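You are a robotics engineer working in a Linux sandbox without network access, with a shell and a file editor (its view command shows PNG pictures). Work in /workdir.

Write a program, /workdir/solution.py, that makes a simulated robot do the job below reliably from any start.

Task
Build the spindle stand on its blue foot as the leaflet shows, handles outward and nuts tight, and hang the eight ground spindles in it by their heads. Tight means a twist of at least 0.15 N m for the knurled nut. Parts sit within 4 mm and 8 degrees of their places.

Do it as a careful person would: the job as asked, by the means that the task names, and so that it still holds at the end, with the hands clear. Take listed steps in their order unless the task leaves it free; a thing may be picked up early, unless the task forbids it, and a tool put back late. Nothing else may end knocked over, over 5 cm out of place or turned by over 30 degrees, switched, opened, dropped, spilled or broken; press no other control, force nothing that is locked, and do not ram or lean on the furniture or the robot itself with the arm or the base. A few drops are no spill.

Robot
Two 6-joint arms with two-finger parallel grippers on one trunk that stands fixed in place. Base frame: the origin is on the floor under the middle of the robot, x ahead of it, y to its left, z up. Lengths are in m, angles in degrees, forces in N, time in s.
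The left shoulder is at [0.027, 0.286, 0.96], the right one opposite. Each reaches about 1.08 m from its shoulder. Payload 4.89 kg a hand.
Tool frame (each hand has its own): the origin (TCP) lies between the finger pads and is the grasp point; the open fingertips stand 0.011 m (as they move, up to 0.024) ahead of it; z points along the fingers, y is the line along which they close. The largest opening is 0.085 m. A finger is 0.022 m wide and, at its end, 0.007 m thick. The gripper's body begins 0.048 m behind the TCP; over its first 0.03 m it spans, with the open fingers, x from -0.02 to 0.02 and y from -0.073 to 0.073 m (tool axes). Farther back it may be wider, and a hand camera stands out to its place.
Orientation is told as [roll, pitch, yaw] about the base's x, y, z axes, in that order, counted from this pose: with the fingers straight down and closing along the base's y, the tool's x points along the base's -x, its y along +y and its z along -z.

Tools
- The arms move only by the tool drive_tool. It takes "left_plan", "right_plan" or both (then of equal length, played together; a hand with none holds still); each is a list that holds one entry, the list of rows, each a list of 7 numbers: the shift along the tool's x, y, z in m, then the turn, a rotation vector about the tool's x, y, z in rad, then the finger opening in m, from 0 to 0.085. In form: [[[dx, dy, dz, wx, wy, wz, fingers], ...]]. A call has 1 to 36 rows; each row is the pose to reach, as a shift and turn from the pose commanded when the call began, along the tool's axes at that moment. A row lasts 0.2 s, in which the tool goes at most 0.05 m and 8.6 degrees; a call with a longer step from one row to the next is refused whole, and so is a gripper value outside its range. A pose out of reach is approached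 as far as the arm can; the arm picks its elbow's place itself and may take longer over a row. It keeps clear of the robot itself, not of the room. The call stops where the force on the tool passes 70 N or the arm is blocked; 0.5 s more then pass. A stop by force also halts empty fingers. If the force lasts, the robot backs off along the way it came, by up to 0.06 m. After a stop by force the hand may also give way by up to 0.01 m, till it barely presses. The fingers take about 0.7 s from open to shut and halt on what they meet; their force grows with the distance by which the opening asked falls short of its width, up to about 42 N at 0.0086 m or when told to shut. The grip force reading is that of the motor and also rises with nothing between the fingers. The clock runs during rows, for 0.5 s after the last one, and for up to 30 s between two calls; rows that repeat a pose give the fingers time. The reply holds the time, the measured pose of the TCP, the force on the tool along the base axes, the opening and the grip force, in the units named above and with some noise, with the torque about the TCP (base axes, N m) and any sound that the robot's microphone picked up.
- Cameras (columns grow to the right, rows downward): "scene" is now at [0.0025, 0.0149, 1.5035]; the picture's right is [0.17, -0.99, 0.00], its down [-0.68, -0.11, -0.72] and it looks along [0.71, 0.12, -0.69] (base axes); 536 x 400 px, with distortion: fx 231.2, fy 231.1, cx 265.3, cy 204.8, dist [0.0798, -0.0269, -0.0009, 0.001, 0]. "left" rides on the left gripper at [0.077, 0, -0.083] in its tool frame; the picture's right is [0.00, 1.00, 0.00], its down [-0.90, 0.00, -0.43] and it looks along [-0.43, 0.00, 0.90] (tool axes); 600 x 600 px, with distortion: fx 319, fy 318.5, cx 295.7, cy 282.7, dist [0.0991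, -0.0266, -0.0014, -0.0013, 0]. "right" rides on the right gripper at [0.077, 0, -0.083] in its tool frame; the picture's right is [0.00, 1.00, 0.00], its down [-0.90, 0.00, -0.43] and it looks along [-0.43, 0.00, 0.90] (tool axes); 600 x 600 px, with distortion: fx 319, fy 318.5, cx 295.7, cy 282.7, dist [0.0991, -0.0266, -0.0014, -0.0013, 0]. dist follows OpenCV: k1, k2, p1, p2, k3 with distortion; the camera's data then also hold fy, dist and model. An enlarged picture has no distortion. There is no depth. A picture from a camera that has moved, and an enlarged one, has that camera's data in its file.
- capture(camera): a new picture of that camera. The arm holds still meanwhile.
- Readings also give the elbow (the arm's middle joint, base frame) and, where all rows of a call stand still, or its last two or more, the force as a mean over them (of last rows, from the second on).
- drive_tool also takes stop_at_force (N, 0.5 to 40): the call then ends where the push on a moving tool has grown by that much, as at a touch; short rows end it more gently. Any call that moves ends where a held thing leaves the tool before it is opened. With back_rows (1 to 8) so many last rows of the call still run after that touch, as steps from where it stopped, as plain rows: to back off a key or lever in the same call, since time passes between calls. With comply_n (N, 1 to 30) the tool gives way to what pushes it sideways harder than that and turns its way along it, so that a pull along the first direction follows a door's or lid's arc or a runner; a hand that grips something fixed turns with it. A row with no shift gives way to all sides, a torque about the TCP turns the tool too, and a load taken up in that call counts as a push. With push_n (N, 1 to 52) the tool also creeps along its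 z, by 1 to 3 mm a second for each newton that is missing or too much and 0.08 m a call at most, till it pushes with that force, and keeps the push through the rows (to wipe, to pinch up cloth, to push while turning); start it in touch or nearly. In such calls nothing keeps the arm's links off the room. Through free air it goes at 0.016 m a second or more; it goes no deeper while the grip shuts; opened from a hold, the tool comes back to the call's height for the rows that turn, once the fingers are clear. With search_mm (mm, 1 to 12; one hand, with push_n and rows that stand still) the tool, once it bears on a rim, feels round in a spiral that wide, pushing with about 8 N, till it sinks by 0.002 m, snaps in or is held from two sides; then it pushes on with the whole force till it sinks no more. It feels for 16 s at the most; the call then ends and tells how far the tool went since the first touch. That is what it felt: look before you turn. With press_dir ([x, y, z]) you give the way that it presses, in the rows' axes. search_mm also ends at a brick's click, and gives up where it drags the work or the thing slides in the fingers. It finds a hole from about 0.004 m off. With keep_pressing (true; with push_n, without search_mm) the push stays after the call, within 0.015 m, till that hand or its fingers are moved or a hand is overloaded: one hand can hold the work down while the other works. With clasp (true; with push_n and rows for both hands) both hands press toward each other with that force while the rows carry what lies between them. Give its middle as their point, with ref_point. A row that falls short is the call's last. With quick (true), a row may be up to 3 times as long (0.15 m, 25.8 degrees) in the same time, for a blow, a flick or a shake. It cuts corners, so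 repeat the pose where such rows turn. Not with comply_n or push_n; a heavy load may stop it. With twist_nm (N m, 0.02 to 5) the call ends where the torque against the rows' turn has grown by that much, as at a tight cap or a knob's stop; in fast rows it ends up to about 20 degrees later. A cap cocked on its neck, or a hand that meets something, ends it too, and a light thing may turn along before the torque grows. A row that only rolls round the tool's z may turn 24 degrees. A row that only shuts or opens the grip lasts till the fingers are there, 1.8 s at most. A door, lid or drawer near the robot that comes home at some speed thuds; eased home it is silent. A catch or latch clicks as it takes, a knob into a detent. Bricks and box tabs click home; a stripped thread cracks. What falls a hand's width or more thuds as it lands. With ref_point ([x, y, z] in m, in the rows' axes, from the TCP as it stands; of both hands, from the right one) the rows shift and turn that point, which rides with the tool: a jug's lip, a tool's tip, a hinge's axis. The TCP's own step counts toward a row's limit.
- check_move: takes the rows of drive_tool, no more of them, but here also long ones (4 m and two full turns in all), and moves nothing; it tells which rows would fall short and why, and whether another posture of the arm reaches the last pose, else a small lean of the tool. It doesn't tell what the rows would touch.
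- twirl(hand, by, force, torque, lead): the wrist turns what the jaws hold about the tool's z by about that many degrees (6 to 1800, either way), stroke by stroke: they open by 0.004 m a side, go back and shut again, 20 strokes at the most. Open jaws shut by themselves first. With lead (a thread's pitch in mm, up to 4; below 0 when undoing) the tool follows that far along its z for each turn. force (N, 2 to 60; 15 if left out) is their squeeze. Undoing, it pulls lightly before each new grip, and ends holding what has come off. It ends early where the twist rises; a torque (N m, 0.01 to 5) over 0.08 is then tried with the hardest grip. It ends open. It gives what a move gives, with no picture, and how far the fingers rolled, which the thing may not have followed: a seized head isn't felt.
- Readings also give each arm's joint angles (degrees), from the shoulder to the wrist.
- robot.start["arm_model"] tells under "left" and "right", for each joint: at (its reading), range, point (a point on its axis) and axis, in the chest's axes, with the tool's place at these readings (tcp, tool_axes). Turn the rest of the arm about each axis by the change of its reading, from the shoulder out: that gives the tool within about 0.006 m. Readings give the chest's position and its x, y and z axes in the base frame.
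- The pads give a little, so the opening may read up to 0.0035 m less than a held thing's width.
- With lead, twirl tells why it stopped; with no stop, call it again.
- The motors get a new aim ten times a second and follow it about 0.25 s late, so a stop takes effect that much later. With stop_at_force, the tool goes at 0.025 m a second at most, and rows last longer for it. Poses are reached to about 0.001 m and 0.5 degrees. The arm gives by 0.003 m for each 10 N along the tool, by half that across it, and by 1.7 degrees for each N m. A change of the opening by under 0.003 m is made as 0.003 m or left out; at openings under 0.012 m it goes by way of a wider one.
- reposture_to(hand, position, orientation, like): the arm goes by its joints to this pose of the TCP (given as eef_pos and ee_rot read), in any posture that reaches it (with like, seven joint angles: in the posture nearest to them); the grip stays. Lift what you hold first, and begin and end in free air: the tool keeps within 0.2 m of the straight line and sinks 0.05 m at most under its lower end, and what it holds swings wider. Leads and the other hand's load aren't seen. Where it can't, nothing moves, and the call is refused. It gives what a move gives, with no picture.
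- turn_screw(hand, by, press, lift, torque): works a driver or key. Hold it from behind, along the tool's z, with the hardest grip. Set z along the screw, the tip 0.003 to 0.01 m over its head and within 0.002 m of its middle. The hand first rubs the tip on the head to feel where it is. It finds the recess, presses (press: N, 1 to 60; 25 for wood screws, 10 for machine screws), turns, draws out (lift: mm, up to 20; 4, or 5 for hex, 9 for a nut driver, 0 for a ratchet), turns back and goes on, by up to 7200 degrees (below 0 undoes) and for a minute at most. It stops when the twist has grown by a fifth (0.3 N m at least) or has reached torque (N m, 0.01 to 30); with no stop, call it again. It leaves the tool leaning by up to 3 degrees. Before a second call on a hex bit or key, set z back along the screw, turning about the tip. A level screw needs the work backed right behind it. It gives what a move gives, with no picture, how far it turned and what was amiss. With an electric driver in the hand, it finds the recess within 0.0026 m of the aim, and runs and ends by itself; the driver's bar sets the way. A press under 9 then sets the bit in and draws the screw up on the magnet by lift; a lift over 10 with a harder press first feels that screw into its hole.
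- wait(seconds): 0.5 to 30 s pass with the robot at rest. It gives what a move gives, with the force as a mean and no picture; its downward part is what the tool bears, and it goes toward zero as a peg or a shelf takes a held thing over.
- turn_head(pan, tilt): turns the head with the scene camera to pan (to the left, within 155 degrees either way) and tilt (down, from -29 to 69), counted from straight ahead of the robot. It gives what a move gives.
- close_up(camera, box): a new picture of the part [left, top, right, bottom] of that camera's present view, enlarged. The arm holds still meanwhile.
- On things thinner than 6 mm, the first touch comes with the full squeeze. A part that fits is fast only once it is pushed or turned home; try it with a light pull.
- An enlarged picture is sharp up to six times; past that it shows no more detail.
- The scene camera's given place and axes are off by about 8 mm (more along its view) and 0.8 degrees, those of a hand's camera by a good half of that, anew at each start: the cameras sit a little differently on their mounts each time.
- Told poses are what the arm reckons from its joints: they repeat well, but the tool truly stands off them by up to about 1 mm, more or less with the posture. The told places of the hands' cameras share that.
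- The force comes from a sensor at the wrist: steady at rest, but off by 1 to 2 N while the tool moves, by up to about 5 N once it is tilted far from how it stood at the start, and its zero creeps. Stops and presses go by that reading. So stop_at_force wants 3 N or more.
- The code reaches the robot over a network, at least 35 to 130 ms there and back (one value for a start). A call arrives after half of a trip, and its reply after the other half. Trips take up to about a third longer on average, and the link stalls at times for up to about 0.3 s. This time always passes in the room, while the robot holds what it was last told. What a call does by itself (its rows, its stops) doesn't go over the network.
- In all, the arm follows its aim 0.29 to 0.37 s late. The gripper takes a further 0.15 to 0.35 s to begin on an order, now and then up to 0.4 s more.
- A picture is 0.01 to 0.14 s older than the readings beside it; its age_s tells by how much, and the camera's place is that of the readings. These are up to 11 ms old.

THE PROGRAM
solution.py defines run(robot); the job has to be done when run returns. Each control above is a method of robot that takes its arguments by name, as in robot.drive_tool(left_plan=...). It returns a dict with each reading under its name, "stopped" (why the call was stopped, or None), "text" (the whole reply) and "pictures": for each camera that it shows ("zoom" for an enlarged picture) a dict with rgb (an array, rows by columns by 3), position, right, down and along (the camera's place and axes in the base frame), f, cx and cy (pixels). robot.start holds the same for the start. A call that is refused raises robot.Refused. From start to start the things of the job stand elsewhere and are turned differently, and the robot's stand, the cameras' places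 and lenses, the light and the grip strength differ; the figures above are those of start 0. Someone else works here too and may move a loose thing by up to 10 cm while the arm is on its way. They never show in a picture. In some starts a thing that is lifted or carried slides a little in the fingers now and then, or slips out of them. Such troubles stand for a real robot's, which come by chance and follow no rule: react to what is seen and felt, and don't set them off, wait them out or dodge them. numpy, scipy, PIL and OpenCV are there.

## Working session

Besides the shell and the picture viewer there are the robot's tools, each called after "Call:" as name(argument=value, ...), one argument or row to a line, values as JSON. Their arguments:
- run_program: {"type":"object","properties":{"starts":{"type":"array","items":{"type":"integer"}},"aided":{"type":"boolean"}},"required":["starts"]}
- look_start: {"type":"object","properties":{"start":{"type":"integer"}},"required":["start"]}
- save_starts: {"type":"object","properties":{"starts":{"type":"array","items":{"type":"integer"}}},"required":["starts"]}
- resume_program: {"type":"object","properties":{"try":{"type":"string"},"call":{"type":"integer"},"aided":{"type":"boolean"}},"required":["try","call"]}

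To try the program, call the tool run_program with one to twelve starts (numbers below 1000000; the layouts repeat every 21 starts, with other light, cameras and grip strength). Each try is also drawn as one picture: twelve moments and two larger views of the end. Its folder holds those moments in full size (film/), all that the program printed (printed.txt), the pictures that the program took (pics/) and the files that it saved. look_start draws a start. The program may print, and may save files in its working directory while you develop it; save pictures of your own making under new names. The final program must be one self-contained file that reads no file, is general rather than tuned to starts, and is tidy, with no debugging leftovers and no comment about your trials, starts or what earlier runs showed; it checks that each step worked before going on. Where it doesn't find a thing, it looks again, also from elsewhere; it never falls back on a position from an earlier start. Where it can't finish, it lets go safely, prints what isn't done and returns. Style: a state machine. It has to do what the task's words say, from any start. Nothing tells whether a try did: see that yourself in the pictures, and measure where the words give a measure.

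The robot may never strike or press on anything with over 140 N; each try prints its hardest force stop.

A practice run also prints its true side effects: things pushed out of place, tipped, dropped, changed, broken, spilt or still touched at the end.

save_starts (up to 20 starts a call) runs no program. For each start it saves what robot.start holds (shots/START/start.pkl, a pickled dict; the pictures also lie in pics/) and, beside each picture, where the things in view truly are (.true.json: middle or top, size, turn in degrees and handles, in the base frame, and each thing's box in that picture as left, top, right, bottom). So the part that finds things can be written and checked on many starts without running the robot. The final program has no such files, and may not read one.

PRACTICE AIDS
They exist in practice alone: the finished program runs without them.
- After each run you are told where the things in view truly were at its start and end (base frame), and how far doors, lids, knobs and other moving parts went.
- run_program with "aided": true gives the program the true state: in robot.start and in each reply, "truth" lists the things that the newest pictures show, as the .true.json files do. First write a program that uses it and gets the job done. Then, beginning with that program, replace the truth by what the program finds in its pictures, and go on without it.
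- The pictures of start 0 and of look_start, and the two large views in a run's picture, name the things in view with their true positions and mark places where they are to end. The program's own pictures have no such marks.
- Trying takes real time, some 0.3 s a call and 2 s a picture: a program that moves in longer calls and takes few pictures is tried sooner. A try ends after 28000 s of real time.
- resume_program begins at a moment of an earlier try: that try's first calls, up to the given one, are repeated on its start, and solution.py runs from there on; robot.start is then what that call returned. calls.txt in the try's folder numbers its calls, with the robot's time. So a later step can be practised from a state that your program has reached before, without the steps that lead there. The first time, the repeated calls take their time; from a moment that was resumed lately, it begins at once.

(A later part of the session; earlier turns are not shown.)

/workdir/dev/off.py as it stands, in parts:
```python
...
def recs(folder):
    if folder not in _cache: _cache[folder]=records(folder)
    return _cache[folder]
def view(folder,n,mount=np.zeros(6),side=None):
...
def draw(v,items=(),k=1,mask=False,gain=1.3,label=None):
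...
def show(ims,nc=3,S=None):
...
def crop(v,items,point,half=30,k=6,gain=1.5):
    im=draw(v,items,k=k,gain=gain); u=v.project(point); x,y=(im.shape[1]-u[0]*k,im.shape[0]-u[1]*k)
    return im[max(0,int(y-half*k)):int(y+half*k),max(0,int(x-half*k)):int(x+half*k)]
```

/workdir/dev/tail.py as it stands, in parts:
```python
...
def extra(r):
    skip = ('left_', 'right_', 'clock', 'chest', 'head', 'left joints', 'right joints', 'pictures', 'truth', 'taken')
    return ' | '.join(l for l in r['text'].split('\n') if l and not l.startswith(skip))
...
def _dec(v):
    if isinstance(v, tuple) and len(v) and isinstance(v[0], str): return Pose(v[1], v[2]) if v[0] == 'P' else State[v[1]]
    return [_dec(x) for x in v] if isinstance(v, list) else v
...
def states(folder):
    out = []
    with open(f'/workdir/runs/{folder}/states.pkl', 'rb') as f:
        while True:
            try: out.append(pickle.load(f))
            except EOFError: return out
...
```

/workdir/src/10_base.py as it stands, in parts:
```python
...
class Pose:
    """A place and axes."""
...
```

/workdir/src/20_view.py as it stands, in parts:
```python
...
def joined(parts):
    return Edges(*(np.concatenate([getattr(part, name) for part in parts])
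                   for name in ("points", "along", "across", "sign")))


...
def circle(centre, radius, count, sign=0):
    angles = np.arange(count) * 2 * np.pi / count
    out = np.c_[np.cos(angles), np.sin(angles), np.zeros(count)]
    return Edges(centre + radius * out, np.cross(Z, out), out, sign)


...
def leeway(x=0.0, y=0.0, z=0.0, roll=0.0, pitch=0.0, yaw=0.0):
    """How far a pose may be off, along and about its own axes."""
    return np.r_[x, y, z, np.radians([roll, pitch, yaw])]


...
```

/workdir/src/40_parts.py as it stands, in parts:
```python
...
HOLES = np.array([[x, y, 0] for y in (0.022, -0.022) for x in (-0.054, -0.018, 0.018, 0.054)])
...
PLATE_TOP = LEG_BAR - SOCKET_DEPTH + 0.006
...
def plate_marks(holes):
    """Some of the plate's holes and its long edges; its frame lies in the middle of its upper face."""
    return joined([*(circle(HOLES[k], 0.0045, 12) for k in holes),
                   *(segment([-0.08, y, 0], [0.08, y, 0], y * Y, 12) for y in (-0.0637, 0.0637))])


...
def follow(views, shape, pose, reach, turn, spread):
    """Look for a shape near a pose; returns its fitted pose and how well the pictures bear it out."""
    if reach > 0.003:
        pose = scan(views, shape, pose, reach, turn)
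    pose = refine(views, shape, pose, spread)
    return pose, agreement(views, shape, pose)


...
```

View /workdir/runs/019_start2/film.png

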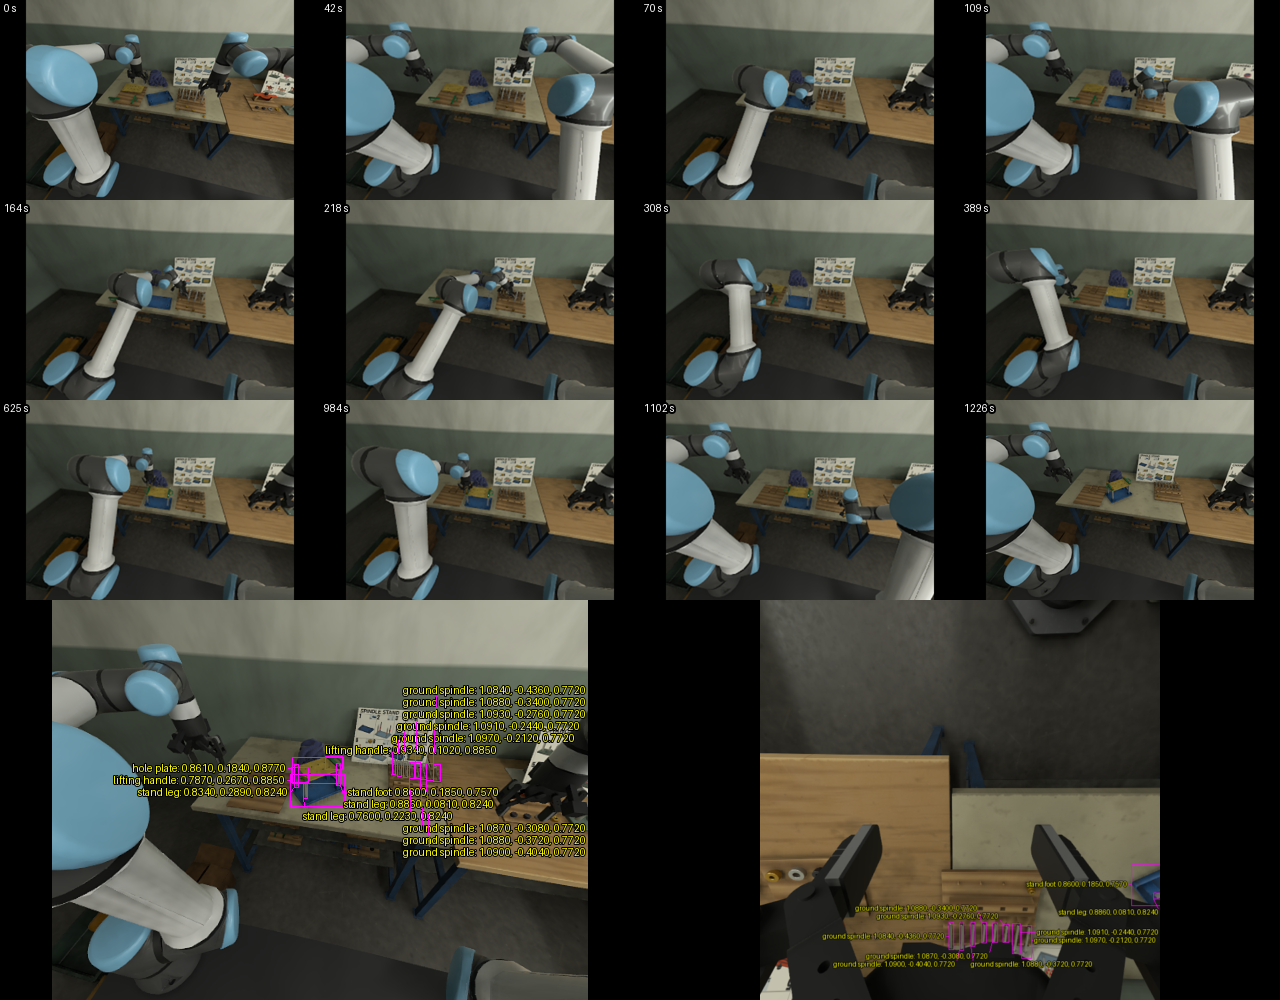

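```bash
cd /workdir && cat > dev/t.py <<'EOF'
exec(open('/workdir/dev/off.py').read())
for f,rng in (('019_start2',range(312,332)),):
  for k,name,kw,r in recs(f):
    if k in rng and 'right_eef_pos' in r:
        pl=kw.get('right_plan'); print(k,name,r['clock'],r['right_eef_pos'],r['right_ee_rot'],r['right_joint angles'],r['right_elbow'],len(pl[0]) if pl else None, np.round(pl[0][-1],3) if pl else '', extra(r)[:330])
print(recs(f)[0][3]['arm_model']['right'])
EOF
python3 dev/t.py
```

```text
313 drive_tool 1111.5 [0.6566, -0.2551, 0.7966] [-0.6, -10.0, -164.8] [3.5, 35.8, 0.0, 94.3, 120.2, 91.5, 168.5] [0.308, -0.398, 1.305] 31 [0.015 0.003 0.053 0.816 0.179 2.232 0.03 ] 
315 drive_tool 1113.7 [0.6517, -0.2564, 0.7667] [-0.6, -10.0, -164.8] [3.4, 38.0, 0.0, 96.0, 124.1, 91.5, 168.4] [0.3211, -0.3969, 1.2949] 3 [0.   0.   0.03 0.   0.   0.   0.03] 
316 drive_tool 1115.2 [0.6517, -0.2564, 0.7667] [-0.6, -10.0, -164.8] [3.4, 38.0, 0.0, 96.0, 124.1, 91.5, 168.4] [0.3211, -0.3969, 1.2949] 1 [0. 0. 0. 0. 0. 0. 0.] 
317 drive_tool 1117.0 [0.6518, -0.2563, 0.8065] [-0.6, -10.0, -164.8] [3.4, 34.5, 0.0, 94.8, 119.4, 91.5, 168.4] [0.2999, -0.399, 1.31] 5 [-0.007 -0.    -0.039  0.     0.     0.     0.   ] 
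318 drive_tool 1122.5 [0.6976, -0.1524, 0.889] [-31.9, -20.3, 5.0] [23.6, 36.3, 0.0, 90.5, 134.7, 126.5, 21.8] [0.288, -0.3129, 1.3031] 24 [ 0.056 -0.089 -0.093 -0.648 -0.785 -2.64   0.   ] 
319 drive_tool 1127.6 [0.7348, -0.069, 0.799] [-0.4, 70.1, 132.0] [34.4, 63.7, 0.0, 76.9, 162.0, 158.5, -112.6] [0.3711, -0.199, 1.1481] 22 [-0.01   0.12   0.043  0.704  0.202 -2.193  0.   ] 
320 drive_tool 1129.1 [0.7341, -0.0692, 0.7743] [-0.4, 70.1, 132.0] [34.4, 66.3, 0.0, 76.0, 163.6, 158.5, -112.6] [0.3769, -0.1942, 1.1312] 4 [-0.023  0.     0.008  0.001 -0.002 -0.003  0.   ] 
321 drive_tool 1130.7 [0.734, -0.0692, 0.7704] [-0.4, 70.1, 132.1] [34.4, 66.8, 0.0, 75.7, 163.9, 158.6, -112.6] [0.3781, -0.1939, 1.1279] 6 [-0.008  0.     0.003  0.     0.     0.     0.   ] stopped in row 5 (right hand): the force on the tool changed by as much as was asked; the commanded pose now lies on the row's line, as far along as the tool got
322 drive_tool 1132.0 [0.734, -0.0692, 0.7703] [-0.4, 70.1, 132.1] [34.4, 66.8, 0.0, 75.8, 163.9, 158.6, -112.6] [0.3781, -0.194, 1.127] 1 [0.    0.    0.    0.    0.    0.    0.032] 
323 drive_tool 1133.3 [0.7267, -0.0616, 0.7859] [0.8, 69.9, 133.2] [35.2, 64.5, 0.0, 76.8, 160.2, 158.7, -110.4] [0.3692, -0.193, 1.1431] 5 [ 0.02  -0.    -0.029  0.     0.     0.     0.032] right hand out of reach, approached as far as the arm can: row 3 (row 3: the arm would meet the robot's body; short by 0.007 m and 0.0 degrees)
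324 drive_tool 1135.5 [0.8022, -0.0837, 0.7876] [-29.1, 73.1, 98.2] [31.2, 74.2, 0.0, 59.6, 159.0, 163.6, -107.9] [0.406, -0.2019, 1.0759] 27 [ 0.077  0.005  0.008 -0.408 -1.558  1.138  0.085] right hand out of reach, approached as far as the arm can: row 1 (row 1: the arm would meet the robot's body; short by 0.039 m and 0.0 degrees) | the right forearm leant on something, up to 955 N | hardest press of base, trunk or arm so far: 951 N | stops so far: 1, the hardest at 310 N | stopped in row 2 (right hand): the force
325 drive_tool 1136.7 [0.8559, -0.1166, 0.7868] [-14.7, 68.6, 110.0] [27.0, 74.4, 0.0, 53.1, 149.4, 157.7, -107.8] [0.422, -0.228, 1.0741] 3 [ 0.    -0.    -0.04   0.     0.     0.     0.085] the right forearm leant on something, up to 149 N | hardest press of base, trunk or arm so far: 951 N | stops so far: 2, the hardest at 310 N | stopped in row 1 (right hand): the force on the tool passed its limit at 221 N (the readings are from after the stop); the commanded pose is now the measured one
326 drive_tool 1141.0 [0.9875, -0.2558, 0.816] [-60.5, 57.7, 56.3] [15.6, 100.6, 0.1, -0.1, 144.3, 158.6, -107.0] [0.461, -0.3009, 0.882] 12 [ 0.188 -0.019 -0.071  0.     0.     0.     0.085] the right forearm leant on something, up to 291 N | hardest press of base, trunk or arm so far: 951 N | stops so far: 3, the hardest at 441 N | stopped in row 1 (right hand): the force on the tool passed its limit at 441 N (the readings are from after the stop); the commanded pose is now the measured one
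327 drive_tool 1142.4 [1.0201, -0.3252, 0.8905] [-59.6, 46.3, 54.2] [10.3, 87.6, 0.1, 13.1, 144.4, 151.1, -98.1] [0.4761, -0.3369, 0.9782] 22 [ 0.447  0.348 -0.184 -1.385 -0.377  1.351  0.085] the right forearm leant on something, up to 221 N | hardest press of base, trunk or arm so far: 951 N | stops so far: 4, the hardest at 441 N | stopped in row 1 (right hand): the arm was blocked (forearm on something outside); the commanded pose is now the measured one
328 drive_tool 1143.6 [0.986, -0.4156, 0.9443] [-79.5, 43.9, 16.4] [6.9, 85.8, 0.1, 10.2, 111.7, 172.3, -60.2] [0.48, -0.362, 0.9909] 3 [-0.    -0.    -0.04   0.     0.     0.     0.085] the right forearm leant on something, up to 77 N | hardest press of base, trunk or arm so far: 951 N | stops so far: 5, the hardest at 623 N | stopped in row 1 (right hand): the force on the tool passed its limit at 623 N (the readings are from after the stop); the commanded pose is now the measured one
329 drive_tool 1144.3 [0.983, -0.3954, 0.8651] [-80.9, 35.6, 15.8] [8.1, 95.0, 0.1, 3.2, 115.6, 172.3, -53.5] [0.4779, -0.3529, 0.9231] 4 [ 0.031 -0.032 -0.006  0.     0.     0.     0.085] the right forearm leant on something, up to 27 N | hardest press of base, trunk or arm so far: 951 N | stops so far: 6, the hardest at 623 N | stopped in row 1 (right hand): the force on the tool passed its limit at 354 N (the readings are from after the stop); the commanded pose is now the measured one
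330 drive_tool 1146.0 [0.9857, -0.3928, 0.9226] [-81.7, 31.8, 15.9] [8.2, 93.6, 0.1, -0.2, 118.4, 172.2, -57.3] [0.4791, -0.3519, 0.9339] 18 [ 0.524  0.127 -0.094 -1.44  -0.325  0.662  0.085] right hand out of reach, approached as far as the arm can: row 3 (row 3: joint 3, 5 at its end (1 is at the shoulder); short by 0.042 m and 2.0 degrees) | hardest press of base, trunk or arm so far: 951 N | stops so far: 7, the hardest at 623 N | stopped in row 4 (right hand): the force on the tool passed its limit at 90 N (the 
331 drive_tool 1146.8 [0.9862, -0.3921, 0.9525] [-82.0, 29.0, 15.6] [8.3, 90.0, 0.1, 3.2, 118.9, 172.2, -55.2] [0.4798, -0.3522, 0.9601] 3 [ 0.     0.    -0.04   0.     0.     0.     0.085] right hand out of reach, approached as far as the arm can: row 1 (row 1: joint 3, 5 at its end (1 is at the shoulder); short by 0.02 m and 0.0 degrees) | hardest press of base, trunk or arm so far: 951 N | stops so far: 7, the hardest at 623 N | stopped in row 1 (right hand): the force on the tool changed by as much as was asked
{'at': [11.88, 2.69, 0.0, 95.45, 98.13, 89.98, 11.89], 'range': [[-170.0, 170.0], [-95.0, 112.0], [0.0, 0.0], [2.0, 164.0], [-66.0, 273.0], [-170.0, 170.0], [-175.0, 175.0]], 'point': [[0.06, -0.42, 0.0], [0.0316, -0.285, 0.0], [0.0316, -0.285, 0.0], [0.0781, -0.409, 0.4245], [0.4578, -0.3292, 0.369], [0.4317, -0.2049, 0.369], [0.5295, -0.1843, 0.269]], 'axis': [[0.0, 0.0, 1.0], [-0.2058, 0.9786, 0.0], [0.0, 0.0, 0.0], [-0.2058, 0.9786, 0.0], [0.2058, -0.9786, 0.0], [-0.9786, -0.2058, 0.0002], [-0.0003, 0.0002, -1.0]], 'slides': [False, False, False, False, False, False, False], 'tcp': [0.5295, -0.1843, 0.127], 'tool_axes': [[-1.0, 0.0003, 0.0003], [0.0003, 1.0, 0.0002], [-0.0003, 0.0002, -1.0]]}
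```

```bash
cd /workdir && grep -v "nut guess" runs/019_start0/printed.txt | cut -c1-200 | grep -v "sits" | head -330 | awk 'NR<=400' | grep -v "nut close\|nut in hand\|rack by block\|both\|spindle close\|nuts \["
```

```text
== #0 SURVEY t=0 real=0 cpu=0
#15 calibrated left 6 [-3.4998  3.5131 -6.7181] [0.4324 0.3582 0.2787] [0.8132 0.1154 0.7729] -109.7967 0.0004
#18 rack [ 0.7732 -0.1806  0.7489] 2.0 0.6733
== #18 PLACE_FOOT t=42 real=45 cpu=7
#30 slid 0.0239 [ 0.12 -0.01  0.19]
== #34 CALIBRATE_RIGHT t=76 real=82 cpu=9
#47 calibrated right 6 [ 0.6109  0.0169 -0.491 ] [ 0.55   -0.2722  0.186 ] [0.7407 0.1253 0.7733] -89.8289 0.0003
== #47 FETCH_LEG t=110 real=116 cpu=15
#50 legs [ 0.773  -0.1859  0.7489] 1.4575 0.5787 [0.78, 0.89, 0.87, 0.87]
#52 leg [0.4885 0.0068 0.    ] 0.8654
== #56 SEAT_LEG t=131 real=138 cpu=16
#58 hover [ 0.2539 -0.0257  0.    ] 0.9375 leg moved [-0.2145 -1.6497  0.5512] 0.3667 1.0
#63 down False [ 0.6058  0.1802 -9.6715] [0.6 3.  0.1]
#64 home [  0.3379   0.0776 -29.7584] [1.1 1.5 0.7]
#67 seated [-0.0232  0.1324  0.5603] 0.0286 0.8519
== #67 FETCH_LEG t=148 real=163 cpu=17
#69 legs [ 0.7728 -0.1855  0.7489] 1.3816 0.5448 [0.26, 0.89, 0.93, 0.81]
#71 leg [ 0.4726 -0.0232  0.    ] 0.8462
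== #75 SEAT_LEG t=164 real=181 cpu=18
#77 hover [-0.5241 -0.2567  0.    ] 0.9219 leg moved [ 0.2474 -1.4039  0.4107] 0.3916 1.0
#82 down False [ 0.9949  0.6926 -9.0657] [ 0.6  0.4 -0.2]
#83 home [  1.0583   0.5954 -29.6477] [1.1 0.4 1.2]
#86 seated [0.0013 0.1019 0.2334] 0.0581 0.7963
== #86 FETCH_LEG t=181 real=205 cpu=18
#88 legs [ 0.7735 -0.186   0.7489] 1.5048 0.4892 [0.24, 0.33, 0.93, 0.8]
#90 leg [-0.1176  0.308   0.    ] 0.9231
== #94 SEAT_LEG t=196 real=222 cpu=19
#96 hover [0.2183 0.0594 0.    ] 0.9688 leg moved [ 0.058  -1.294  -0.0027] 0.2968 0.4545
#99 down False [ 0.9554  0.7429 -9.2691] [2.  2.5 0.2]
#100 home [  0.5903   0.446  -30.1571] [0.6 0.8 0.2]
#103 seated [-0.0225  0.0035  0.4046] 0.0295 0.8704
== #103 FETCH_LEG t=211 real=246 cpu=19
#105 legs [ 0.7734 -0.1856  0.7489] 1.2996 0.4614 [0.35, 0.37, 0.33, 0.87]
#107 leg [ 0.0017 -0.5335  0.    ] 0.84
== #112 SEAT_LEG t=227 real=265 cpu=20
#114 hover [-0.6561 -0.0573  0.    ] 0.9531 leg moved [ 0.3197 -0.7297 -0.0294] 0.3973 0.9574
#119 down False [ 0.5428  0.2264 -9.9142] [ 0.8  0.9 -0.5]
#120 home [  0.8726   0.3193 -29.7728] [0.5 2.  0.6]
#123 seated [-0.0343  0.055   0.4566] 0.0402 0.7407
== #123 FETCH_PLATE t=244 real=290 cpu=21
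#125 plate 0.9102 [0.8843 0.448  0.7771] -83.7813 0.0489 0.4432
#127 plate 0.9049 [0.8845 0.4485 0.7771] -83.7824 0.0846 0.8352
#129 plate close [0.8845 0.4486 0.7771] -83.7657 0.9324
#131 pinched 0.0221 0.0265 [-1.6  0.5  8. ] [ 0.07 -1.04  0.01]
#132 tipped 0.0064 [1.8 1.  2.8] [-0.05 -0.62  0.04]
#133 lifted 0.006 [ 1.   0.5 -3.1] [-0.11  0.06  0.01]
== #133 SEAT_PLATE t=265 real=315 cpu=21
#137 stand by right [0.7408 0.1253 0.7737] -89.8264 0.6622
#139 plate in hand [-2.8326  2.7967 -1.2656] 0.2268 0.3027 0.8239 0.0044
#141 plate in hand [ 0.414   0.0584 -0.1437] -0.2843 0.3829 0.8182 0.0009
#142 lowered [  0.1953   0.0757 105.914 ] [0.7 1.5 3.5] [-0.18 -0.1  -0.08]
#145 plate seated [ 0.2045  0.2124 -0.5267] 0.0525 0.7102
== #146 FETCH_HANDLE t=288 real=355 cpu=22
#149 handle [0.7361 0.3764 0.7559] -84.0 0.805
#153 handle [0.7361 0.3764 0.7559] -84.0 0.8272
#153   fit [0.7359 0.3767 0.7571] -83.6452 0.5893 0.7188
#153   fit [0.7354 0.3765 0.7514] -83.7572 7.8532 0.4688
#153   fit [0.735  0.3762 0.7502] -83.9029 9.772 0.3875
#153   fit [0.7357 0.3769 0.7583] -83.6824 15.1466 0.575
#153   fit [0.7358 0.3768 0.7574] -83.7062 3.1686 0.725
#155 handle close [ 0.3564  0.3939 -0.0178] 0.9091
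== #160 SEAT_HANDLE t=313 real=384 cpu=24
#162 stand by plate [0.0553 0.4939 0.    ] -0.2825 0.8776
#162 handle in hand [ 1.0181 -2.6071  0.5828] 0.3184 0.9701
#165 lowered [ 0.3271 -0.6537 -0.6384] [-0.7 -0.2  4.4] [ 0.05 -0.02  0.05]
#168 handle seated [ 0.0677 -0.292   1.1539] 1.4553 0.7722
== #168 FETCH_HANDLE t=326 real=402 cpu=24
#170 handle [0.7138 0.5429 0.7559] -132.0 0.8321
#174 handle [0.7138 0.5449 0.7559] -132.0 0.8213
#174   fit [0.7134 0.5434 0.7584] -133.5315 2.9037 0.8312
#176 handle close [0.0768 0.1185 0.0071] 0.8961
== #179 SEAT_HANDLE t=346 real=424 cpu=25
#181 stand by plate [ 0.2164 -0.192   0.    ] -0.1273 0.8283
#181 handle in hand [ 2.8164 -0.3555  0.8213] 0.4573 0.8592
#186 lowered [0.6797 0.2325 0.2454] [-0.9 -0.5  3.3] [ 0.09 -0.32  0.02]
#189 handle seated [-0.2049  0.5244 -0.4867] 0.8046 0.725
== #189 FIND_NUT t=362 real=452 cpu=25
#199 nut [ 0.6719 -0.1004  0.7602] [-0.0236 -0.0317  0.9992] 2.2631 0.8184
== #199 FETCH_NUT t=385 real=475 cpu=26
== #207 SCREW_NUT t=404 real=496 cpu=26
#209 stand by plate [ 0.4594 -0.3366  0.    ] 0.1881 0.9406
#215 on stud [0.6182 0.3722 4.8997] [ 0.  -0.1  0.8]
#218 twirled 2167.0 the twist at the wrist rose to the torque asked for [-0.7426  1.3273 -0.2053]
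#219 nut seated [-0.1552  0.2094 -0.9834] 0.9605
== #220 FIND_NUT t=578 real=855 cpu=26
#229 nut [ 0.6751 -0.1452  0.7599] [-0.0039 -0.0311  0.9995] 1.7937 0.7887
== #229 FETCH_NUT t=597 real=873 cpu=27
== #237 SCREW_NUT t=616 real=892 cpu=27
#239 stand by plate [-1.1186  0.9378  0.    ] -0.1632 0.9
#245 on stud [ 0.2372 -0.1279  5.0029] [-0.3 -0.3  1.4]
#248 twirled 2141.0 the twist at the wrist rose to the torque asked for [-0.1496  0.7147  0.1116]
#249 nut seated [ 0.1692  0.2632 -0.2238] 0.9474
== #250 FIND_NUT t=791 real=1253 cpu=27
#259 nut [ 0.7001 -0.1958  0.7602] [-0.0239 -0.0271  0.9993] 2.073 0.7432
== #259 FETCH_NUT t=811 real=1271 cpu=28
== #269 SCREW_NUT t=832 real=1291 cpu=28
#271 stand by plate [ 0.7733 -0.254   0.    ] 0.8217 0.3878
SCREW_NUT: the stand is no longer where it was
== #271 RECOVER t=836 real=1297 cpu=28
#275 stand by yellow 0.8726 [0.7415 0.1254 0.8789] -90.0237 0.8167
== #276 SCREW_NUT t=850 real=1315 cpu=28
#278 stand by plate [ 0.7407 -3.058   0.    ] 0.8521 0.4375
#281 on stud [0.575  0.3152 4.9958] [ 0.  -0.2  1.5]
#284 twirled 2192.0 the twist at the wrist rose to the torque asked for [0.8922 1.748  0.    ]
#285 nut seated [-0.0136  0.3148  0.4972] 0.6184
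== #286 FIND_NUT t=1021 real=1622 cpu=29
#295 nut [ 0.7099 -0.3076  0.7603] [-0.0309 -0.0267  0.9992] 2.3411 0.7785
== #295 TURN_NUT t=1040 real=1638 cpu=29
#295 plan 0.0 pick [ 0.0288  0.0288 -0.9992] 0.022 [ 0.   -0.   17.51] place lean 0 [ 0.  0. -1.] [-0.046   0.06    0.0115] 0.1684 1
#304 set down [ 0.5635  0.7021 -0.3528] [ 0.4 -0.2  0.2]
== #306 FIND_NUT t=1069 real=1673 cpu=34
#312 nut [ 0.7283 -0.1231  0.7601] [-0.0347 -0.0365  0.9987] 2.8871 0.8161
== #312 FETCH_NUT t=1084 real=1686 cpu=35
== #321 SCREW_NUT t=1104 real=1704 cpu=35
#323 stand by plate [-0.3531  0.4893  0.    ] -0.3597 0.7386
#329 on stud [ 0.3861 -1.032   4.9014] [ 0.4 -0.4  1.3]
#332 twirled 2167.0 the twist at the wrist rose to the torque asked for [-2.6873  1.9875 -1.6979]
#333 nut seated [-0.1327 -0.0801 -1.8788] 0.8947
== #334 FETCH_SPINDLE t=1279 real=2006 cpu=35
== #346 PASS_SPINDLE t=1298 real=2023 cpu=35
#350 offered [-1.2638 -0.353  -0.4148] 0.925
== #356 HANG_SPINDLE t=1314 real=2041 cpu=35
   [357 drive_tool] left hand out of reach, approached as far as the arm can: row 6 (row 6: joint 3 at its end (1 is at the shoulder); short by 0.007 m and 3.0 degrees)
HANG_SPINDLE: the left arm fell short of its goal
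== #357 RECOVER t=1316 real=2043 cpu=35
   [360 drive_tool] left hand out of reach, approached as far as the arm can: row 1 (row 1: joint 3 at its end (1 is at the shoulder); short by 0.019 m and 0.0 degrees)
RECOVER: the left arm fell short of its goal
== #360 RECOVER t=1321 real=2049 cpu=35
   [362 drive_tool] left hand out of reach, approached as far as the arm can: row 1 (row 1: joint 3 at its end (1 is at the shoulder); short by 0.011 m and 0.0 degrees)
RECOVER: the left arm fell short of its goal
== #362 RECOVER t=1325 real=2053 cpu=35
   [364 drive_tool] left hand out of reach, approached as far as the arm can: row 1 (row 1: joint 3 at its end (1 is at the shoulder); short by 0.006 m and 0.0 degrees)
RECOVER: the left arm fell short of its goal
== #364 RECOVER t=1328 real=2057 cpu=35
#368 stand by yellow 0.8187 [0.7412 0.1251 0.8789] -89.7503 0.75
== #369 HANG_SPINDLE t=1343 real=2074 cpu=36
#371 stand by plate [ 0.6846 -2.7699  0.    ] 0.0821 0.7833
#372 spindle in hand [-0.7961 -1.0084  5.8534] 1.0 tip [ -1.0929  -0.0308 145.8497] [ -1.2718  -0.4823 145.8524] 1.0
#376 down False [ 0.1034  0.2072 -8.5617] [ 0.3 -0.8 -0.5]
#377 hung [  -0.7966    0.3072 -112.2617] [ 0.3 -0.9  0.1]
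#380 spindle seated [ 0.5493  0.0965 -0.9076] 0.875
== #380 FETCH_SPINDLE t=1359 real=2100 cpu=36
== #389 PASS_SPINDLE t=1375 real=2116 cpu=36
#393 offered [-0.866  -0.178  -0.5591] 0.925
== #400 HANG_SPINDLE t=1392 real=2138 cpu=36
   [401 drive_tool] left hand out of reach, approached as far as the arm can: row 6 (row 6: joint 3 at its end (1 is at the shoulder); short by 0.008 m and 3.0 degrees)
HANG_SPINDLE: the left arm fell short of its goal
== #401 RECOVER t=1394 real=2141 cpu=36
   [404 drive_tool] left hand out of reach, approached as far as the arm can: row 1 (row 1: joint 3 at its end (1 is at the shoulder); short by 0.019 m and 0.0 degrees)
RECOVER: the left arm fell short of its goal
== #404 RECOVER t=1399 real=2147 cpu=36
   [406 drive_tool] left hand out of reach, approached as far as the arm can: row 1 (row 1: joint 3 at its end (1 is at the shoulder); short by 0.01 m and 0.0 degrees)
RECOVER: the left arm fell short of its goal
== #406 RECOVER t=1403 real=2151 cpu=36
   [408 drive_tool] left hand out of reach, approached as far as the arm can: row 1 (row 1: joint 3 at its end (1 is at the shoulder); short by 0.006 m and 0.0 degrees)
RECOVER: the left arm fell short of its goal
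== #408 RECOVER t=1406 real=2155 cpu=36
#412 stand by yellow 0.8268 [0.7416 0.1251 0.8789] -89.5795 0.6667
== #413 HANG_SPINDLE t=1421 real=2173 cpu=36
#415 stand by plate [-0.0184 -2.854   0.    ] 0.0326 0.6667
#416 spindle in hand [ 1.535  -1.1194  3.3213] 1.0 tip [  1.9971  -1.12   143.3205] [  0.5317  -0.9988 143.3253] 1.0
#421 down False [ 0.322   0.3706 -8.8293] [ 0.  -0.5 -0.3]
#422 hung [  -1.078     0.1706 -110.5293] [-0.7  0.1  1. ]
#425 spindle seated [ 1.103  -0.1605 -0.9795] 0.875
== #425 FETCH_SPINDLE t=1439 real=2208 cpu=37
== #435 PASS_SPINDLE t=1455 real=2223 cpu=37
#439 offered [-1.0956 -0.2288 -0.4408] 0.9
== #444 HANG_SPINDLE t=1471 real=2240 cpu=37
   [445 drive_tool] left hand out of reach, approached as far as the arm can: row 6 (row 6: joint 3 at its end (1 is at the shoulder); short by 0.008 m and 4.0 degrees)
HANG_SPINDLE: the left arm fell short of its goal
== #445 RECOVER t=1473 real=2242 cpu=37
   [448 drive_tool] left hand out of reach, approached as far as the arm can: row 1 (row 1: joint 3 at its end (1 is at the shoulder); short by 0.018 m and 0.0 degrees)
RECOVER: the left arm fell short of its goal
== #448 RECOVER t=1478 real=2247 cpu=37
   [450 drive_tool] left hand out of reach, approached as far as the arm can: row 1 (row 1: joint 3 at its end (1 is at the shoulder); short by 0.01 m and 0.0 degrees)
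RECOVER: the left arm fell short of its goal
== #450 RECOVER t=1481 real=2250 cpu=37
#454 stand by yellow 0.8292 [0.7408 0.1252 0.8789] -89.2293 0.3917
== #455 HANG_SPINDLE t=1495 real=2266 cpu=37
#457 stand by plate [ 0.7483 -3.2593  0.    ] -0.106 0.6979
#458 spindle in hand [-0.1274 -1.9509  4.2418] 1.0 tip [ -0.603   -1.4618 144.2401] [ -1.248   -1.1794 144.2369] 1.0
#461 down False [ 0.2149 -0.3109 -8.8505] [ 0.4 -0.6 -0.4]
#462 hung [  -0.8851   -0.1109 -110.9505] [-0.4 -0.4  0.5]
#465 spindle seated [ 0.9238 -0.2129 -0.7165] 0.875
== #465 FETCH_SPINDLE t=1511 real=2298 cpu=37
== #474 PASS_SPINDLE t=1526 real=2312 cpu=37
#478 offered [-0.8986 -0.2536 -0.7665] 0.95
== #483 HANG_SPINDLE t=1542 real=2331 cpu=38
   [484 drive_tool] left hand out of reach, approached as far as the arm can: row 6 (row 6: joint 3 at its end (1 is at the shoulder); short by 0.008 m and 4.0 degrees)
HANG_SPINDLE: the left arm fell short of its goal
== #484 RECOVER t=1544 real=2333 cpu=38
   [487 drive_tool] left hand out of reach, approached as far as the arm can: row 1 (row 1: joint 3 at its end (1 is at the shoulder); short by 0.018 m and 0.0 degrees)
RECOVER: the left arm fell short of its goal
== #487 RECOVER t=1549 real=2339 cpu=38
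   [489 drive_tool] left hand out of reach, approached as far as the arm can: row 1 (row 1: joint 3 at its end (1 is at the shoulder); short by 0.01 m and 0.0 degrees)
RECOVER: the left arm fell short of its goal
== #489 RECOVER t=1552 real=2343 cpu=38
   [491 drive_tool] left hand out of reach, approached as far as the arm can: row 1 (row 1: joint 3 at its end (1 is at the shoulder); short by 0.006 m and 0.0 degrees)
RECOVER: the left arm fell short of its goal
== #491 RECOVER t=1556 real=2346 cpu=38
#495 stand by yellow 0.8214 [0.7414 0.1252 0.8789] -89.6575 0.575
== #496 HANG_SPINDLE t=1570 real=2365 cpu=38
#498 stand by plate [ 0.0902 -3.1723  0.    ] 0.0411 0.75
#499 spindle in hand [-0.4785 -1.2582  5.4992] 1.0 tip [ -1.5231  -0.5287 145.4934] [ -2.2982  -0.7718 145.4889] 1.0
#504 down False [ 0.4    -0.538  -8.4152] [ 0.  -0.2 -0.9]
#505 hung [   0.2       0.362  -112.1152] [ 0.6 -0.2  1.2]
#508 spindle seated [ 0.4011 -0.2767 -0.9177] 0.875
== #508 FETCH_SPINDLE t=1589 real=2402 cpu=38
== #518 PASS_SPINDLE t=1605 real=2417 cpu=38
#522 offered [-0.8568 -0.1577 -0.7668] 0.925
== #528 HANG_SPINDLE t=1622 real=2436 cpu=38
   [529 drive_tool] left hand out of reach, approached as far as the arm can: row 6 (row 6: joint 3 at its end (1 is at the shoulder); short by 0.006 m and 3.0 degrees)
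HANG_SPINDLE: the left arm fell short of its goal
== #529 RECOVER t=1624 real=2439 cpu=38
   [532 drive_tool] left hand out of reach, approached as far as the arm can: row 1 (row 1: joint 3 at its end (1 is at the shoulder); short by 0.019 m and 0.0 degrees)
RECOVER: the left arm fell short of its goal
== #532 RECOVER t=1629 real=2443 cpu=38
   [534 drive_tool] left hand out of reach, approached as far as the arm can: row 1 (row 1: joint 3 at its end (1 is at the shoulder); short by 0.011 m and 0.0 degrees)
RECOVER: the left arm fell short of its goal
== #534 RECOVER t=1632 real=2447 cpu=38
   [536 drive_tool] left hand out of reach, approached as far as the arm can: row 1 (row 1: joint 3 at its end (1 is at the shoulder); short by 0.006 m and 0.0 degrees)
RECOVER: the left arm fell short of its goal
== #536 RECOVER t=1636 real=2451 cpu=38
#540 stand by yellow 0.8063 [0.7416 0.1253 0.8789] -89.7687 0.4667
== #541 HANG_SPINDLE t=1650 real=2469 cpu=39
#543 stand by plate [ 0.1539 -3.165   0.    ] 0.1039 0.4429
#544 spindle in hand [-0.2766 -1.5331  4.9414] 1.0 tip [ -0.2439  -1.7735 144.9412] [ -1.76    -1.1919 144.9425] 1.0
#547 down False [-0.1897 -0.2401 -8.758 ] [-0.1 -0.6 -0.8]
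#548 hung [  -0.5897    0.4599 -111.358 ] [-0.6 -0.9  0.6]
#551 spindle seated [ 0.8984  0.5645 -1.13  ] 0.925
== #551 FETCH_SPINDLE t=1666 real=2496 cpu=39
== #560 PASS_SPINDLE t=1681 real=2511 cpu=39
#564 offered [-1.2576  0.5294 -0.329 ] 0.825
== #568 HANG_SPINDLE t=1695 real=2527 cpu=39
   [569 drive_tool] left hand out of reach, approached as far as the arm can: row 6 (row 6: joint 3 at its end (1 is at the shoulder); short by 0.006 m and 3.0 degrees)
HANG_SPINDLE: the left arm fell short of its goal
== #569 RECOVER t=1697 real=2530 cpu=39
   [572 drive_tool] left hand out of reach, approached as far as the arm can: row 1 (row 1: joint 3 at its end (1 is at the shoulder); short by 0.018 m and 0.0 degrees)
RECOVER: the left arm fell short of its goal
== #572 RECOVER t=1702 real=2536 cpu=39
   [574 drive_tool] left hand out of reach, approached as far as the arm can: row 1 (row 1: joint 3 at its end (1 is at the shoulder); short by 0.01 m and 0.0 degrees)
RECOVER: the left arm fell short of its goal
== #574 RECOVER t=1706 real=2540 cpu=39
#578 stand by yellow 0.7894 [0.7409 0.1249 0.8789] -89.2281 0.3083
== #579 HANG_SPINDLE t=1720 real=2558 cpu=40
#581 stand by plate [ 0.0256 -2.5717  0.    ] 0.023 0.5818
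#582 spindle in hand [ 1.2458 -1.6465  4.266 ] 0.9143 tip [  1.397   -2.3794 144.264 ] [ -0.7473  -1.3345 144.2718] 1.0
#587 down False [-0.0551 -0.3563 -8.3829] [-0.1 -0.5 -0.4]
#588 hung [  -1.2617    0.1893 -108.0802] [-1.3 -0.4  1.1]
#591 spindle seated [ 1.1392 -0.0503 -0.9007] 0.975
== #591 FETCH_SPINDLE t=1738 real=2596 cpu=40
== #600 PASS_SPINDLE t=1753 real=2612 cpu=40
#604 offered [-1.1869  0.417  -0.2438] 0.75
== #610 HANG_SPINDLE t=1770 real=2633 cpu=40
   [611 drive_tool] left hand out of reach, approached as far as the arm can: row 6 (row 6: joint 3 at its end (1 is at the shoulder); short by 0.007 m and 3.0 degrees)
HANG_SPINDLE: the left arm fell short of its goal
== #611 RECOVER t=1772 real=2636 cpu=40
   [614 drive_tool] left hand out of reach, approached as far as the arm can: row 1 (row 1: joint 3 at its end (1 is at the shoulder); short by 0.018 m and 0.0 degrees)
RECOVER: the left arm fell short of its goal
== #614 RECOVER t=1776 real=2642 cpu=40
   [616 drive_tool] left hand out of reach, approached as far as the arm can: row 1 (row 1: joint 3 at its end (1 is at the shoulder); short by 0.01 m and 0.0 degrees)
RECOVER: the left arm fell short of its goal
== #616 RECOVER t=1780 real=2647 cpu=40
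   [618 drive_tool] left hand out of reach, approached as far as the arm can: row 1 (row 1: joint 3 at its end (1 is at the shoulder); short by 0.006 m and 0.0 degrees)
RECOVER: the left arm fell short of its goal
== #618 RECOVER t=1783 real=2652 cpu=40
#622 stand by yellow 0.7823 [0.7407 0.1249 0.8789] -89.8326 0.2
#624 stand by yellow 0.7148 [0.7404 0.1246 0.8789] -89.8432 0.4333
== #625 HANG_SPINDLE t=1800 real=2676 cpu=41
#627 stand by plate [ 0.5936 -1.8573  0.    ] 0.8814 0.4884
#628 spindle in hand [ 0.7    -1.7048  4.1379] 0.8919 tip [  1.2312  -1.943  144.1367] [ -1.1141  -1.4432 144.1464] 1.0
#630 down False [ 0.2621  0.3289 -8.9608] [-0.1 -0.7 -0.5]
#631 hung [  -1.6926    0.4184 -107.8568] [-0.8 -0.5  0.5]
#634 spindle seated [ 0.3514  0.563  -1.0537] 0.975
== #634 FETCH_SPINDLE t=1814 real=2714 cpu=41
== #643 PASS_SPINDLE t=1830 real=2730 cpu=41
#647 offered [-1.2819  0.8224 -0.5131] 0.925
== #652 HANG_SPINDLE t=1846 real=2747 cpu=41
   [653 drive_tool] left hand out of reach, approached as far as the arm can: row 7 (row 7: joint 3 at its end (1 is at the shoulder); short by 0.006 m and 3.0 degrees)
HANG_SPINDLE: the left arm fell short of its goal
== #653 RECOVER t=1848 real=2750 cpu=41
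   [656 drive_tool] left hand out of reach, approached as far as the arm can: row 1 (row 1: joint 3 at its end (1 is at the shoulder); short by 0.019 m and 0.0 degrees)
RECOVER: the left arm fell short of its goal
== #656 RECOVER t=1852 real=2755 cpu=41
   [658 drive_tool] left hand out of reach, approached as far as the arm can: row 1 (row 1: joint 3 at its end (1 is at the shoulder); short by 0.01 m and 0.0 degrees)
RECOVER: the left arm fell short of its goal
== #658 RECOVER t=1856 real=2759 cpu=41
   [660 drive_tool] left hand out of reach, approached as far as the arm can: row 1 (row 1: joint 3 at its end (1 is at the shoulder); short by 0.006 m and 0.0 degrees)
RECOVER: the left arm fell short of its goal
```

```bash
cd /workdir && cat > dev/t.py <<'EOF'
exec(open('/workdir/dev/off.py').read())
f='019_start0'; ims=[]
S=states(f)
def st(n): return [d for k,d in S if k<=n][-1]
for k,side in ((271,0),(278,0),(543,0),(627,0),(622,1),(578,1)):
    d=st(k); v=view(f,k,d['arms'][side][0]); g=_dec(d['bench']['stand'])@Pose(PLATE_TOP*Z)
    free=[h for h in range(8) if h not in d['bench']['spindles_in']]
    sh=lambda eye: plate_marks(free)
    p,share=follow([v],sh,g,0.006,1,leeway(0.002,0.002,yaw=0.4)); print(k,(p.p-g.p)*1e3,p.yaw-g.yaw,share)
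    ims.append(draw(v,[(sh,p)],k=1.1,mask=True))
show(ims,3,660)
for f in ('019_start0','019_start2','018_start1'):
    for side in ('left','right'):
        Q=np.array([r[side+'_joint angles'] for k,n,kw,r in recs(f) if side+'_joint angles' in r and not (f=='019_start2' and k>317)])
        print(f,side,Q.min(0),Q.max(0))
EOF
python3 dev/t.py
```

```text
271 [ 0.832  -0.2747  0.    ] 0.7917070525054299 0.40816326530612246
278 [ 0.7397 -3.0585  0.    ] 0.8498645870400736 0.4583333333333333
543 [ 0.1558 -3.1652  0.    ] 0.10156953222237064 0.45714285714285713
627 [ 0.602  -1.8622  0.    ] 0.8824453746382375 0.4883720930232558
622 [-0.2719  2.8275  0.    ] -0.0316808593154434 0.22916666666666666
578 [-0.6049  3.2594  0.    ] 0.8519071056370535 0.5166666666666667
019_start0 left [ -35.3   -6.5    0.     1.1   65.9   44.5 -174.7] [ 44.2  78.    0.  124.6 264.4 117.4  78.7]
019_start0 right [ -22.1  -12.7    0.    28.4   88.7   34.5 -168.4] [ 36.8  63.5   0.  110.9 190.7 124.6  79.3]
019_start2 left [ -40.8   -6.5    0.    37.3   84.3   50.4 -152.3] [ 41.2  71.1   0.  126.5 267.9 113.3  78.5]
019_start2 right [-18.9 -12.8   0.   39.6  88.2  62.4 -97.2] [ 37.5  56.2   0.  118.1 187.  124.1 168.5]
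018_start1 left [ 8.9  7.8  0.  54.1 89.2 44.7 -5.1] [ 17.6  42.3   0.   95.9 117.   90.6  17.3]
018_start1 right [-18.3 -12.3   0.   57.2  97.6  34.9 -80.4] [ 16.6  55.7   0.  111.6 154.8 101.2  24.6]
```

View /workdir/pics/m.png

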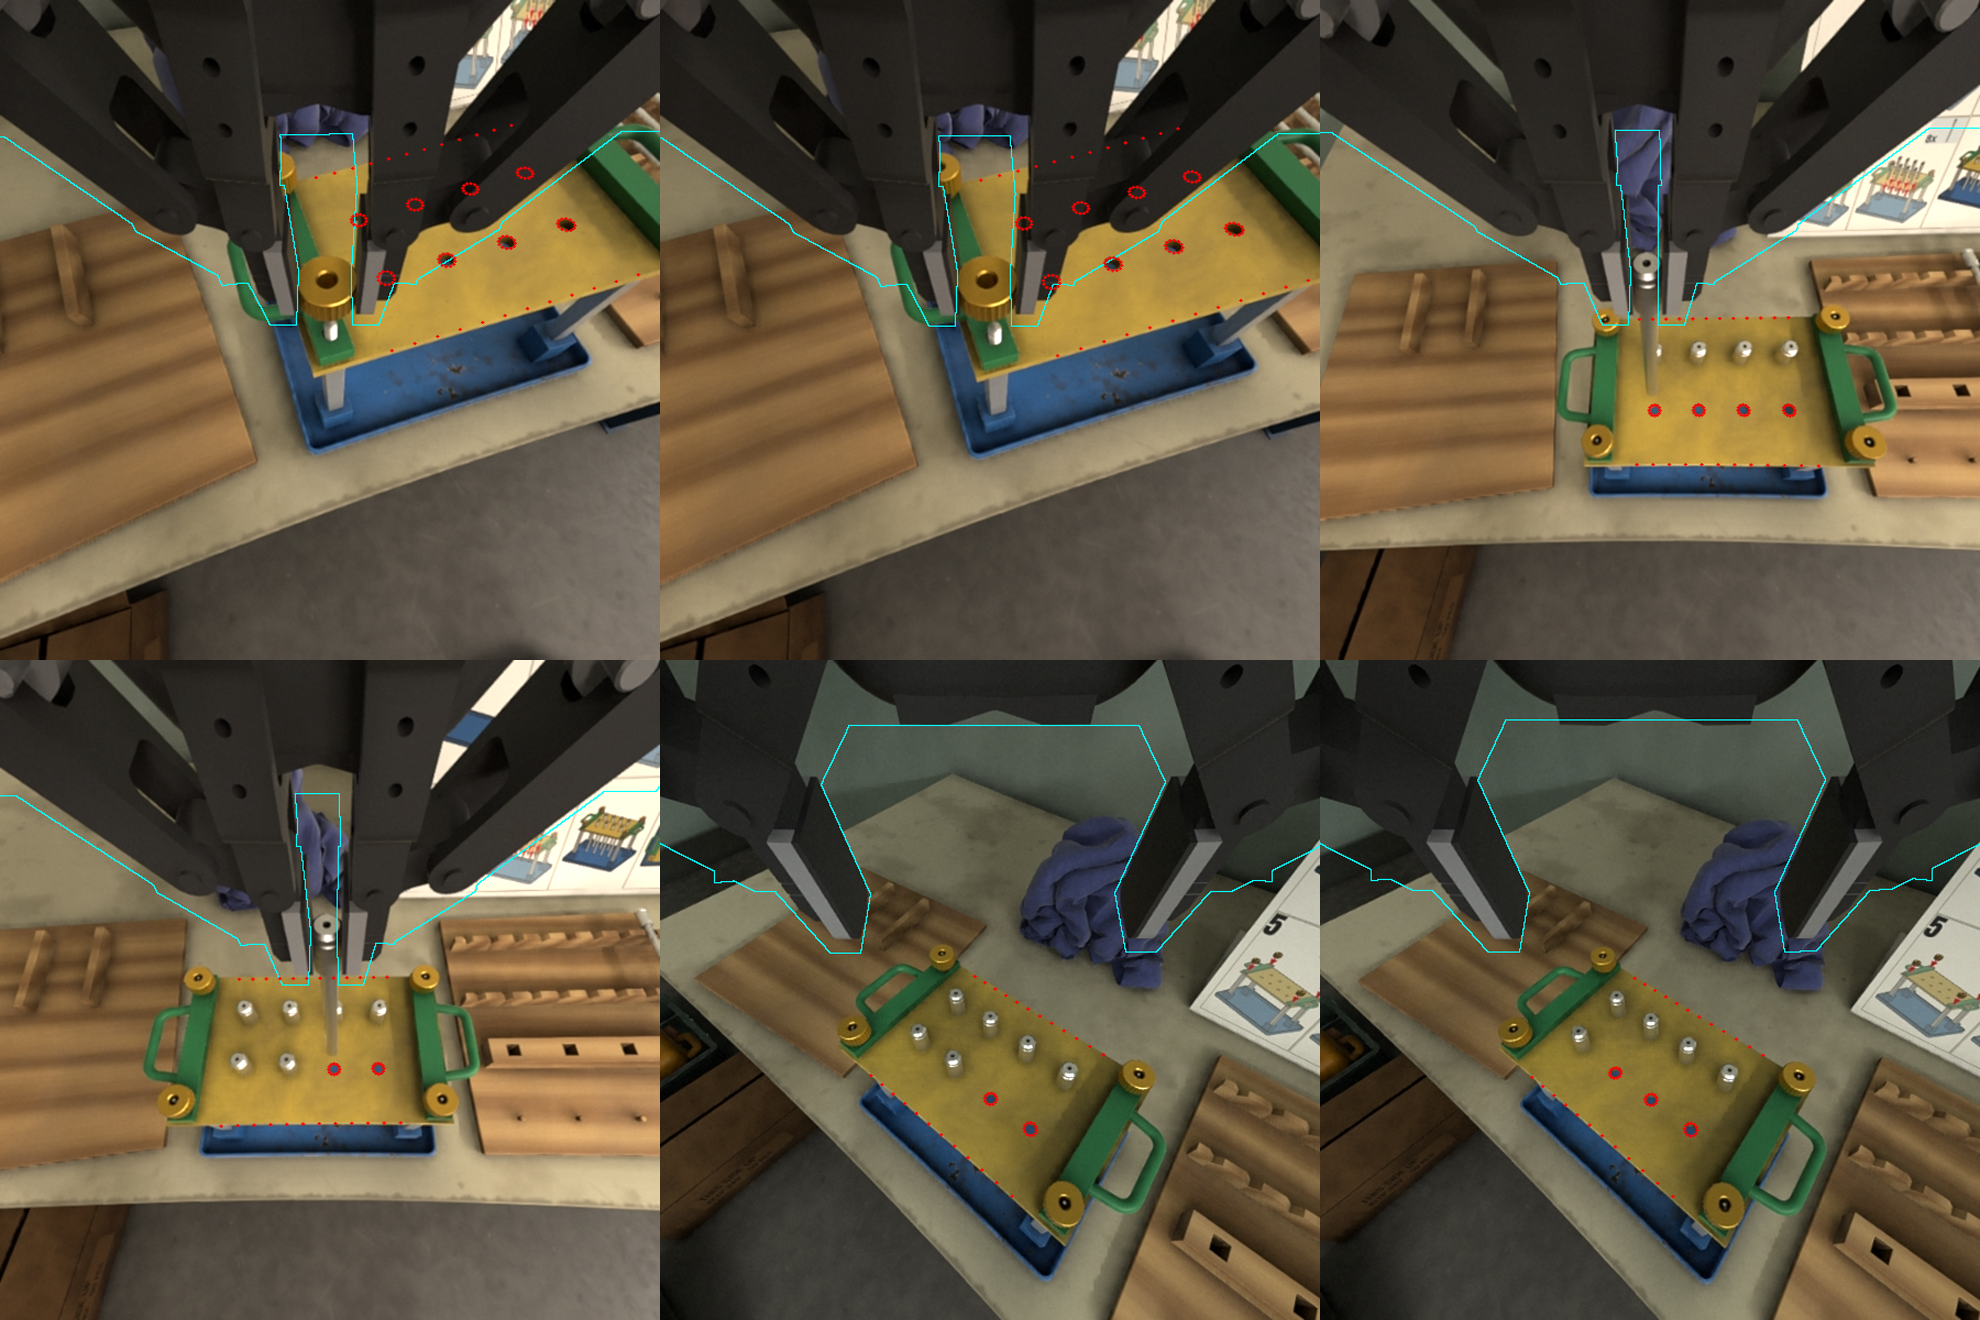

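```bash
cd /workdir && cat > dev/t.py <<'EOF'
exec(open('/workdir/dev/off.py').read())
f='019_start0'; ims=[]
S=states(f)
def st(n): return [d for k,d in S if k<=n][-1]
for k,side,pt,half in ((271,0,[-0.085,-0.05,0],50),(279,0,[-0.095,-0.05,0.04],300),(627,0,[0.02,-0.045,0],50),(622,1,[0.02,-0.045,0],50),(628,0,[0.018,-0.022,0.04],300),(210,0,[-0.095,0.05,0.04],300)):
    d=st(k); v=view(f,k,d['arms'][side][0]); g=_dec(d['bench']['stand'])@Pose(PLATE_TOP*Z)
    free=[h for h in range(8) if h not in d['bench']['spindles_in']]
    sh=lambda eye: plate_marks(free)
    holes=lambda eye: joined([circle(HOLES[k],0.0045,12) for k in free])
    p,share=follow([v],holes,g,0.006,0,leeway(0.002,0.002)); print(k,(p.p-g.p)*1e3,p.yaw-g.yaw,share)
    ims.append(crop(v,[(sh,p)],p(pt),half,660/2/half,1.2) if half<300 else draw(v,[(sh,p)],k=1.1))
show(ims,3,660)
EOF
python3 dev/t.py
```

```text
271 [ 1.328  -0.5726  0.    ] 0.0 0.875
279 [-1.4975  6.0006  0.    ] 0.0 0.0
627 [ 1.5494 -2.4199  0.    ] 0.0 0.625
622 [0.3815 3.3444 0.    ] 0.0 0.625
628 [ 2.0371 -1.9373  0.    ] 0.0 0.9583333333333334
210 [-5.9852  6.0148  0.    ] 0.0 0.0
```

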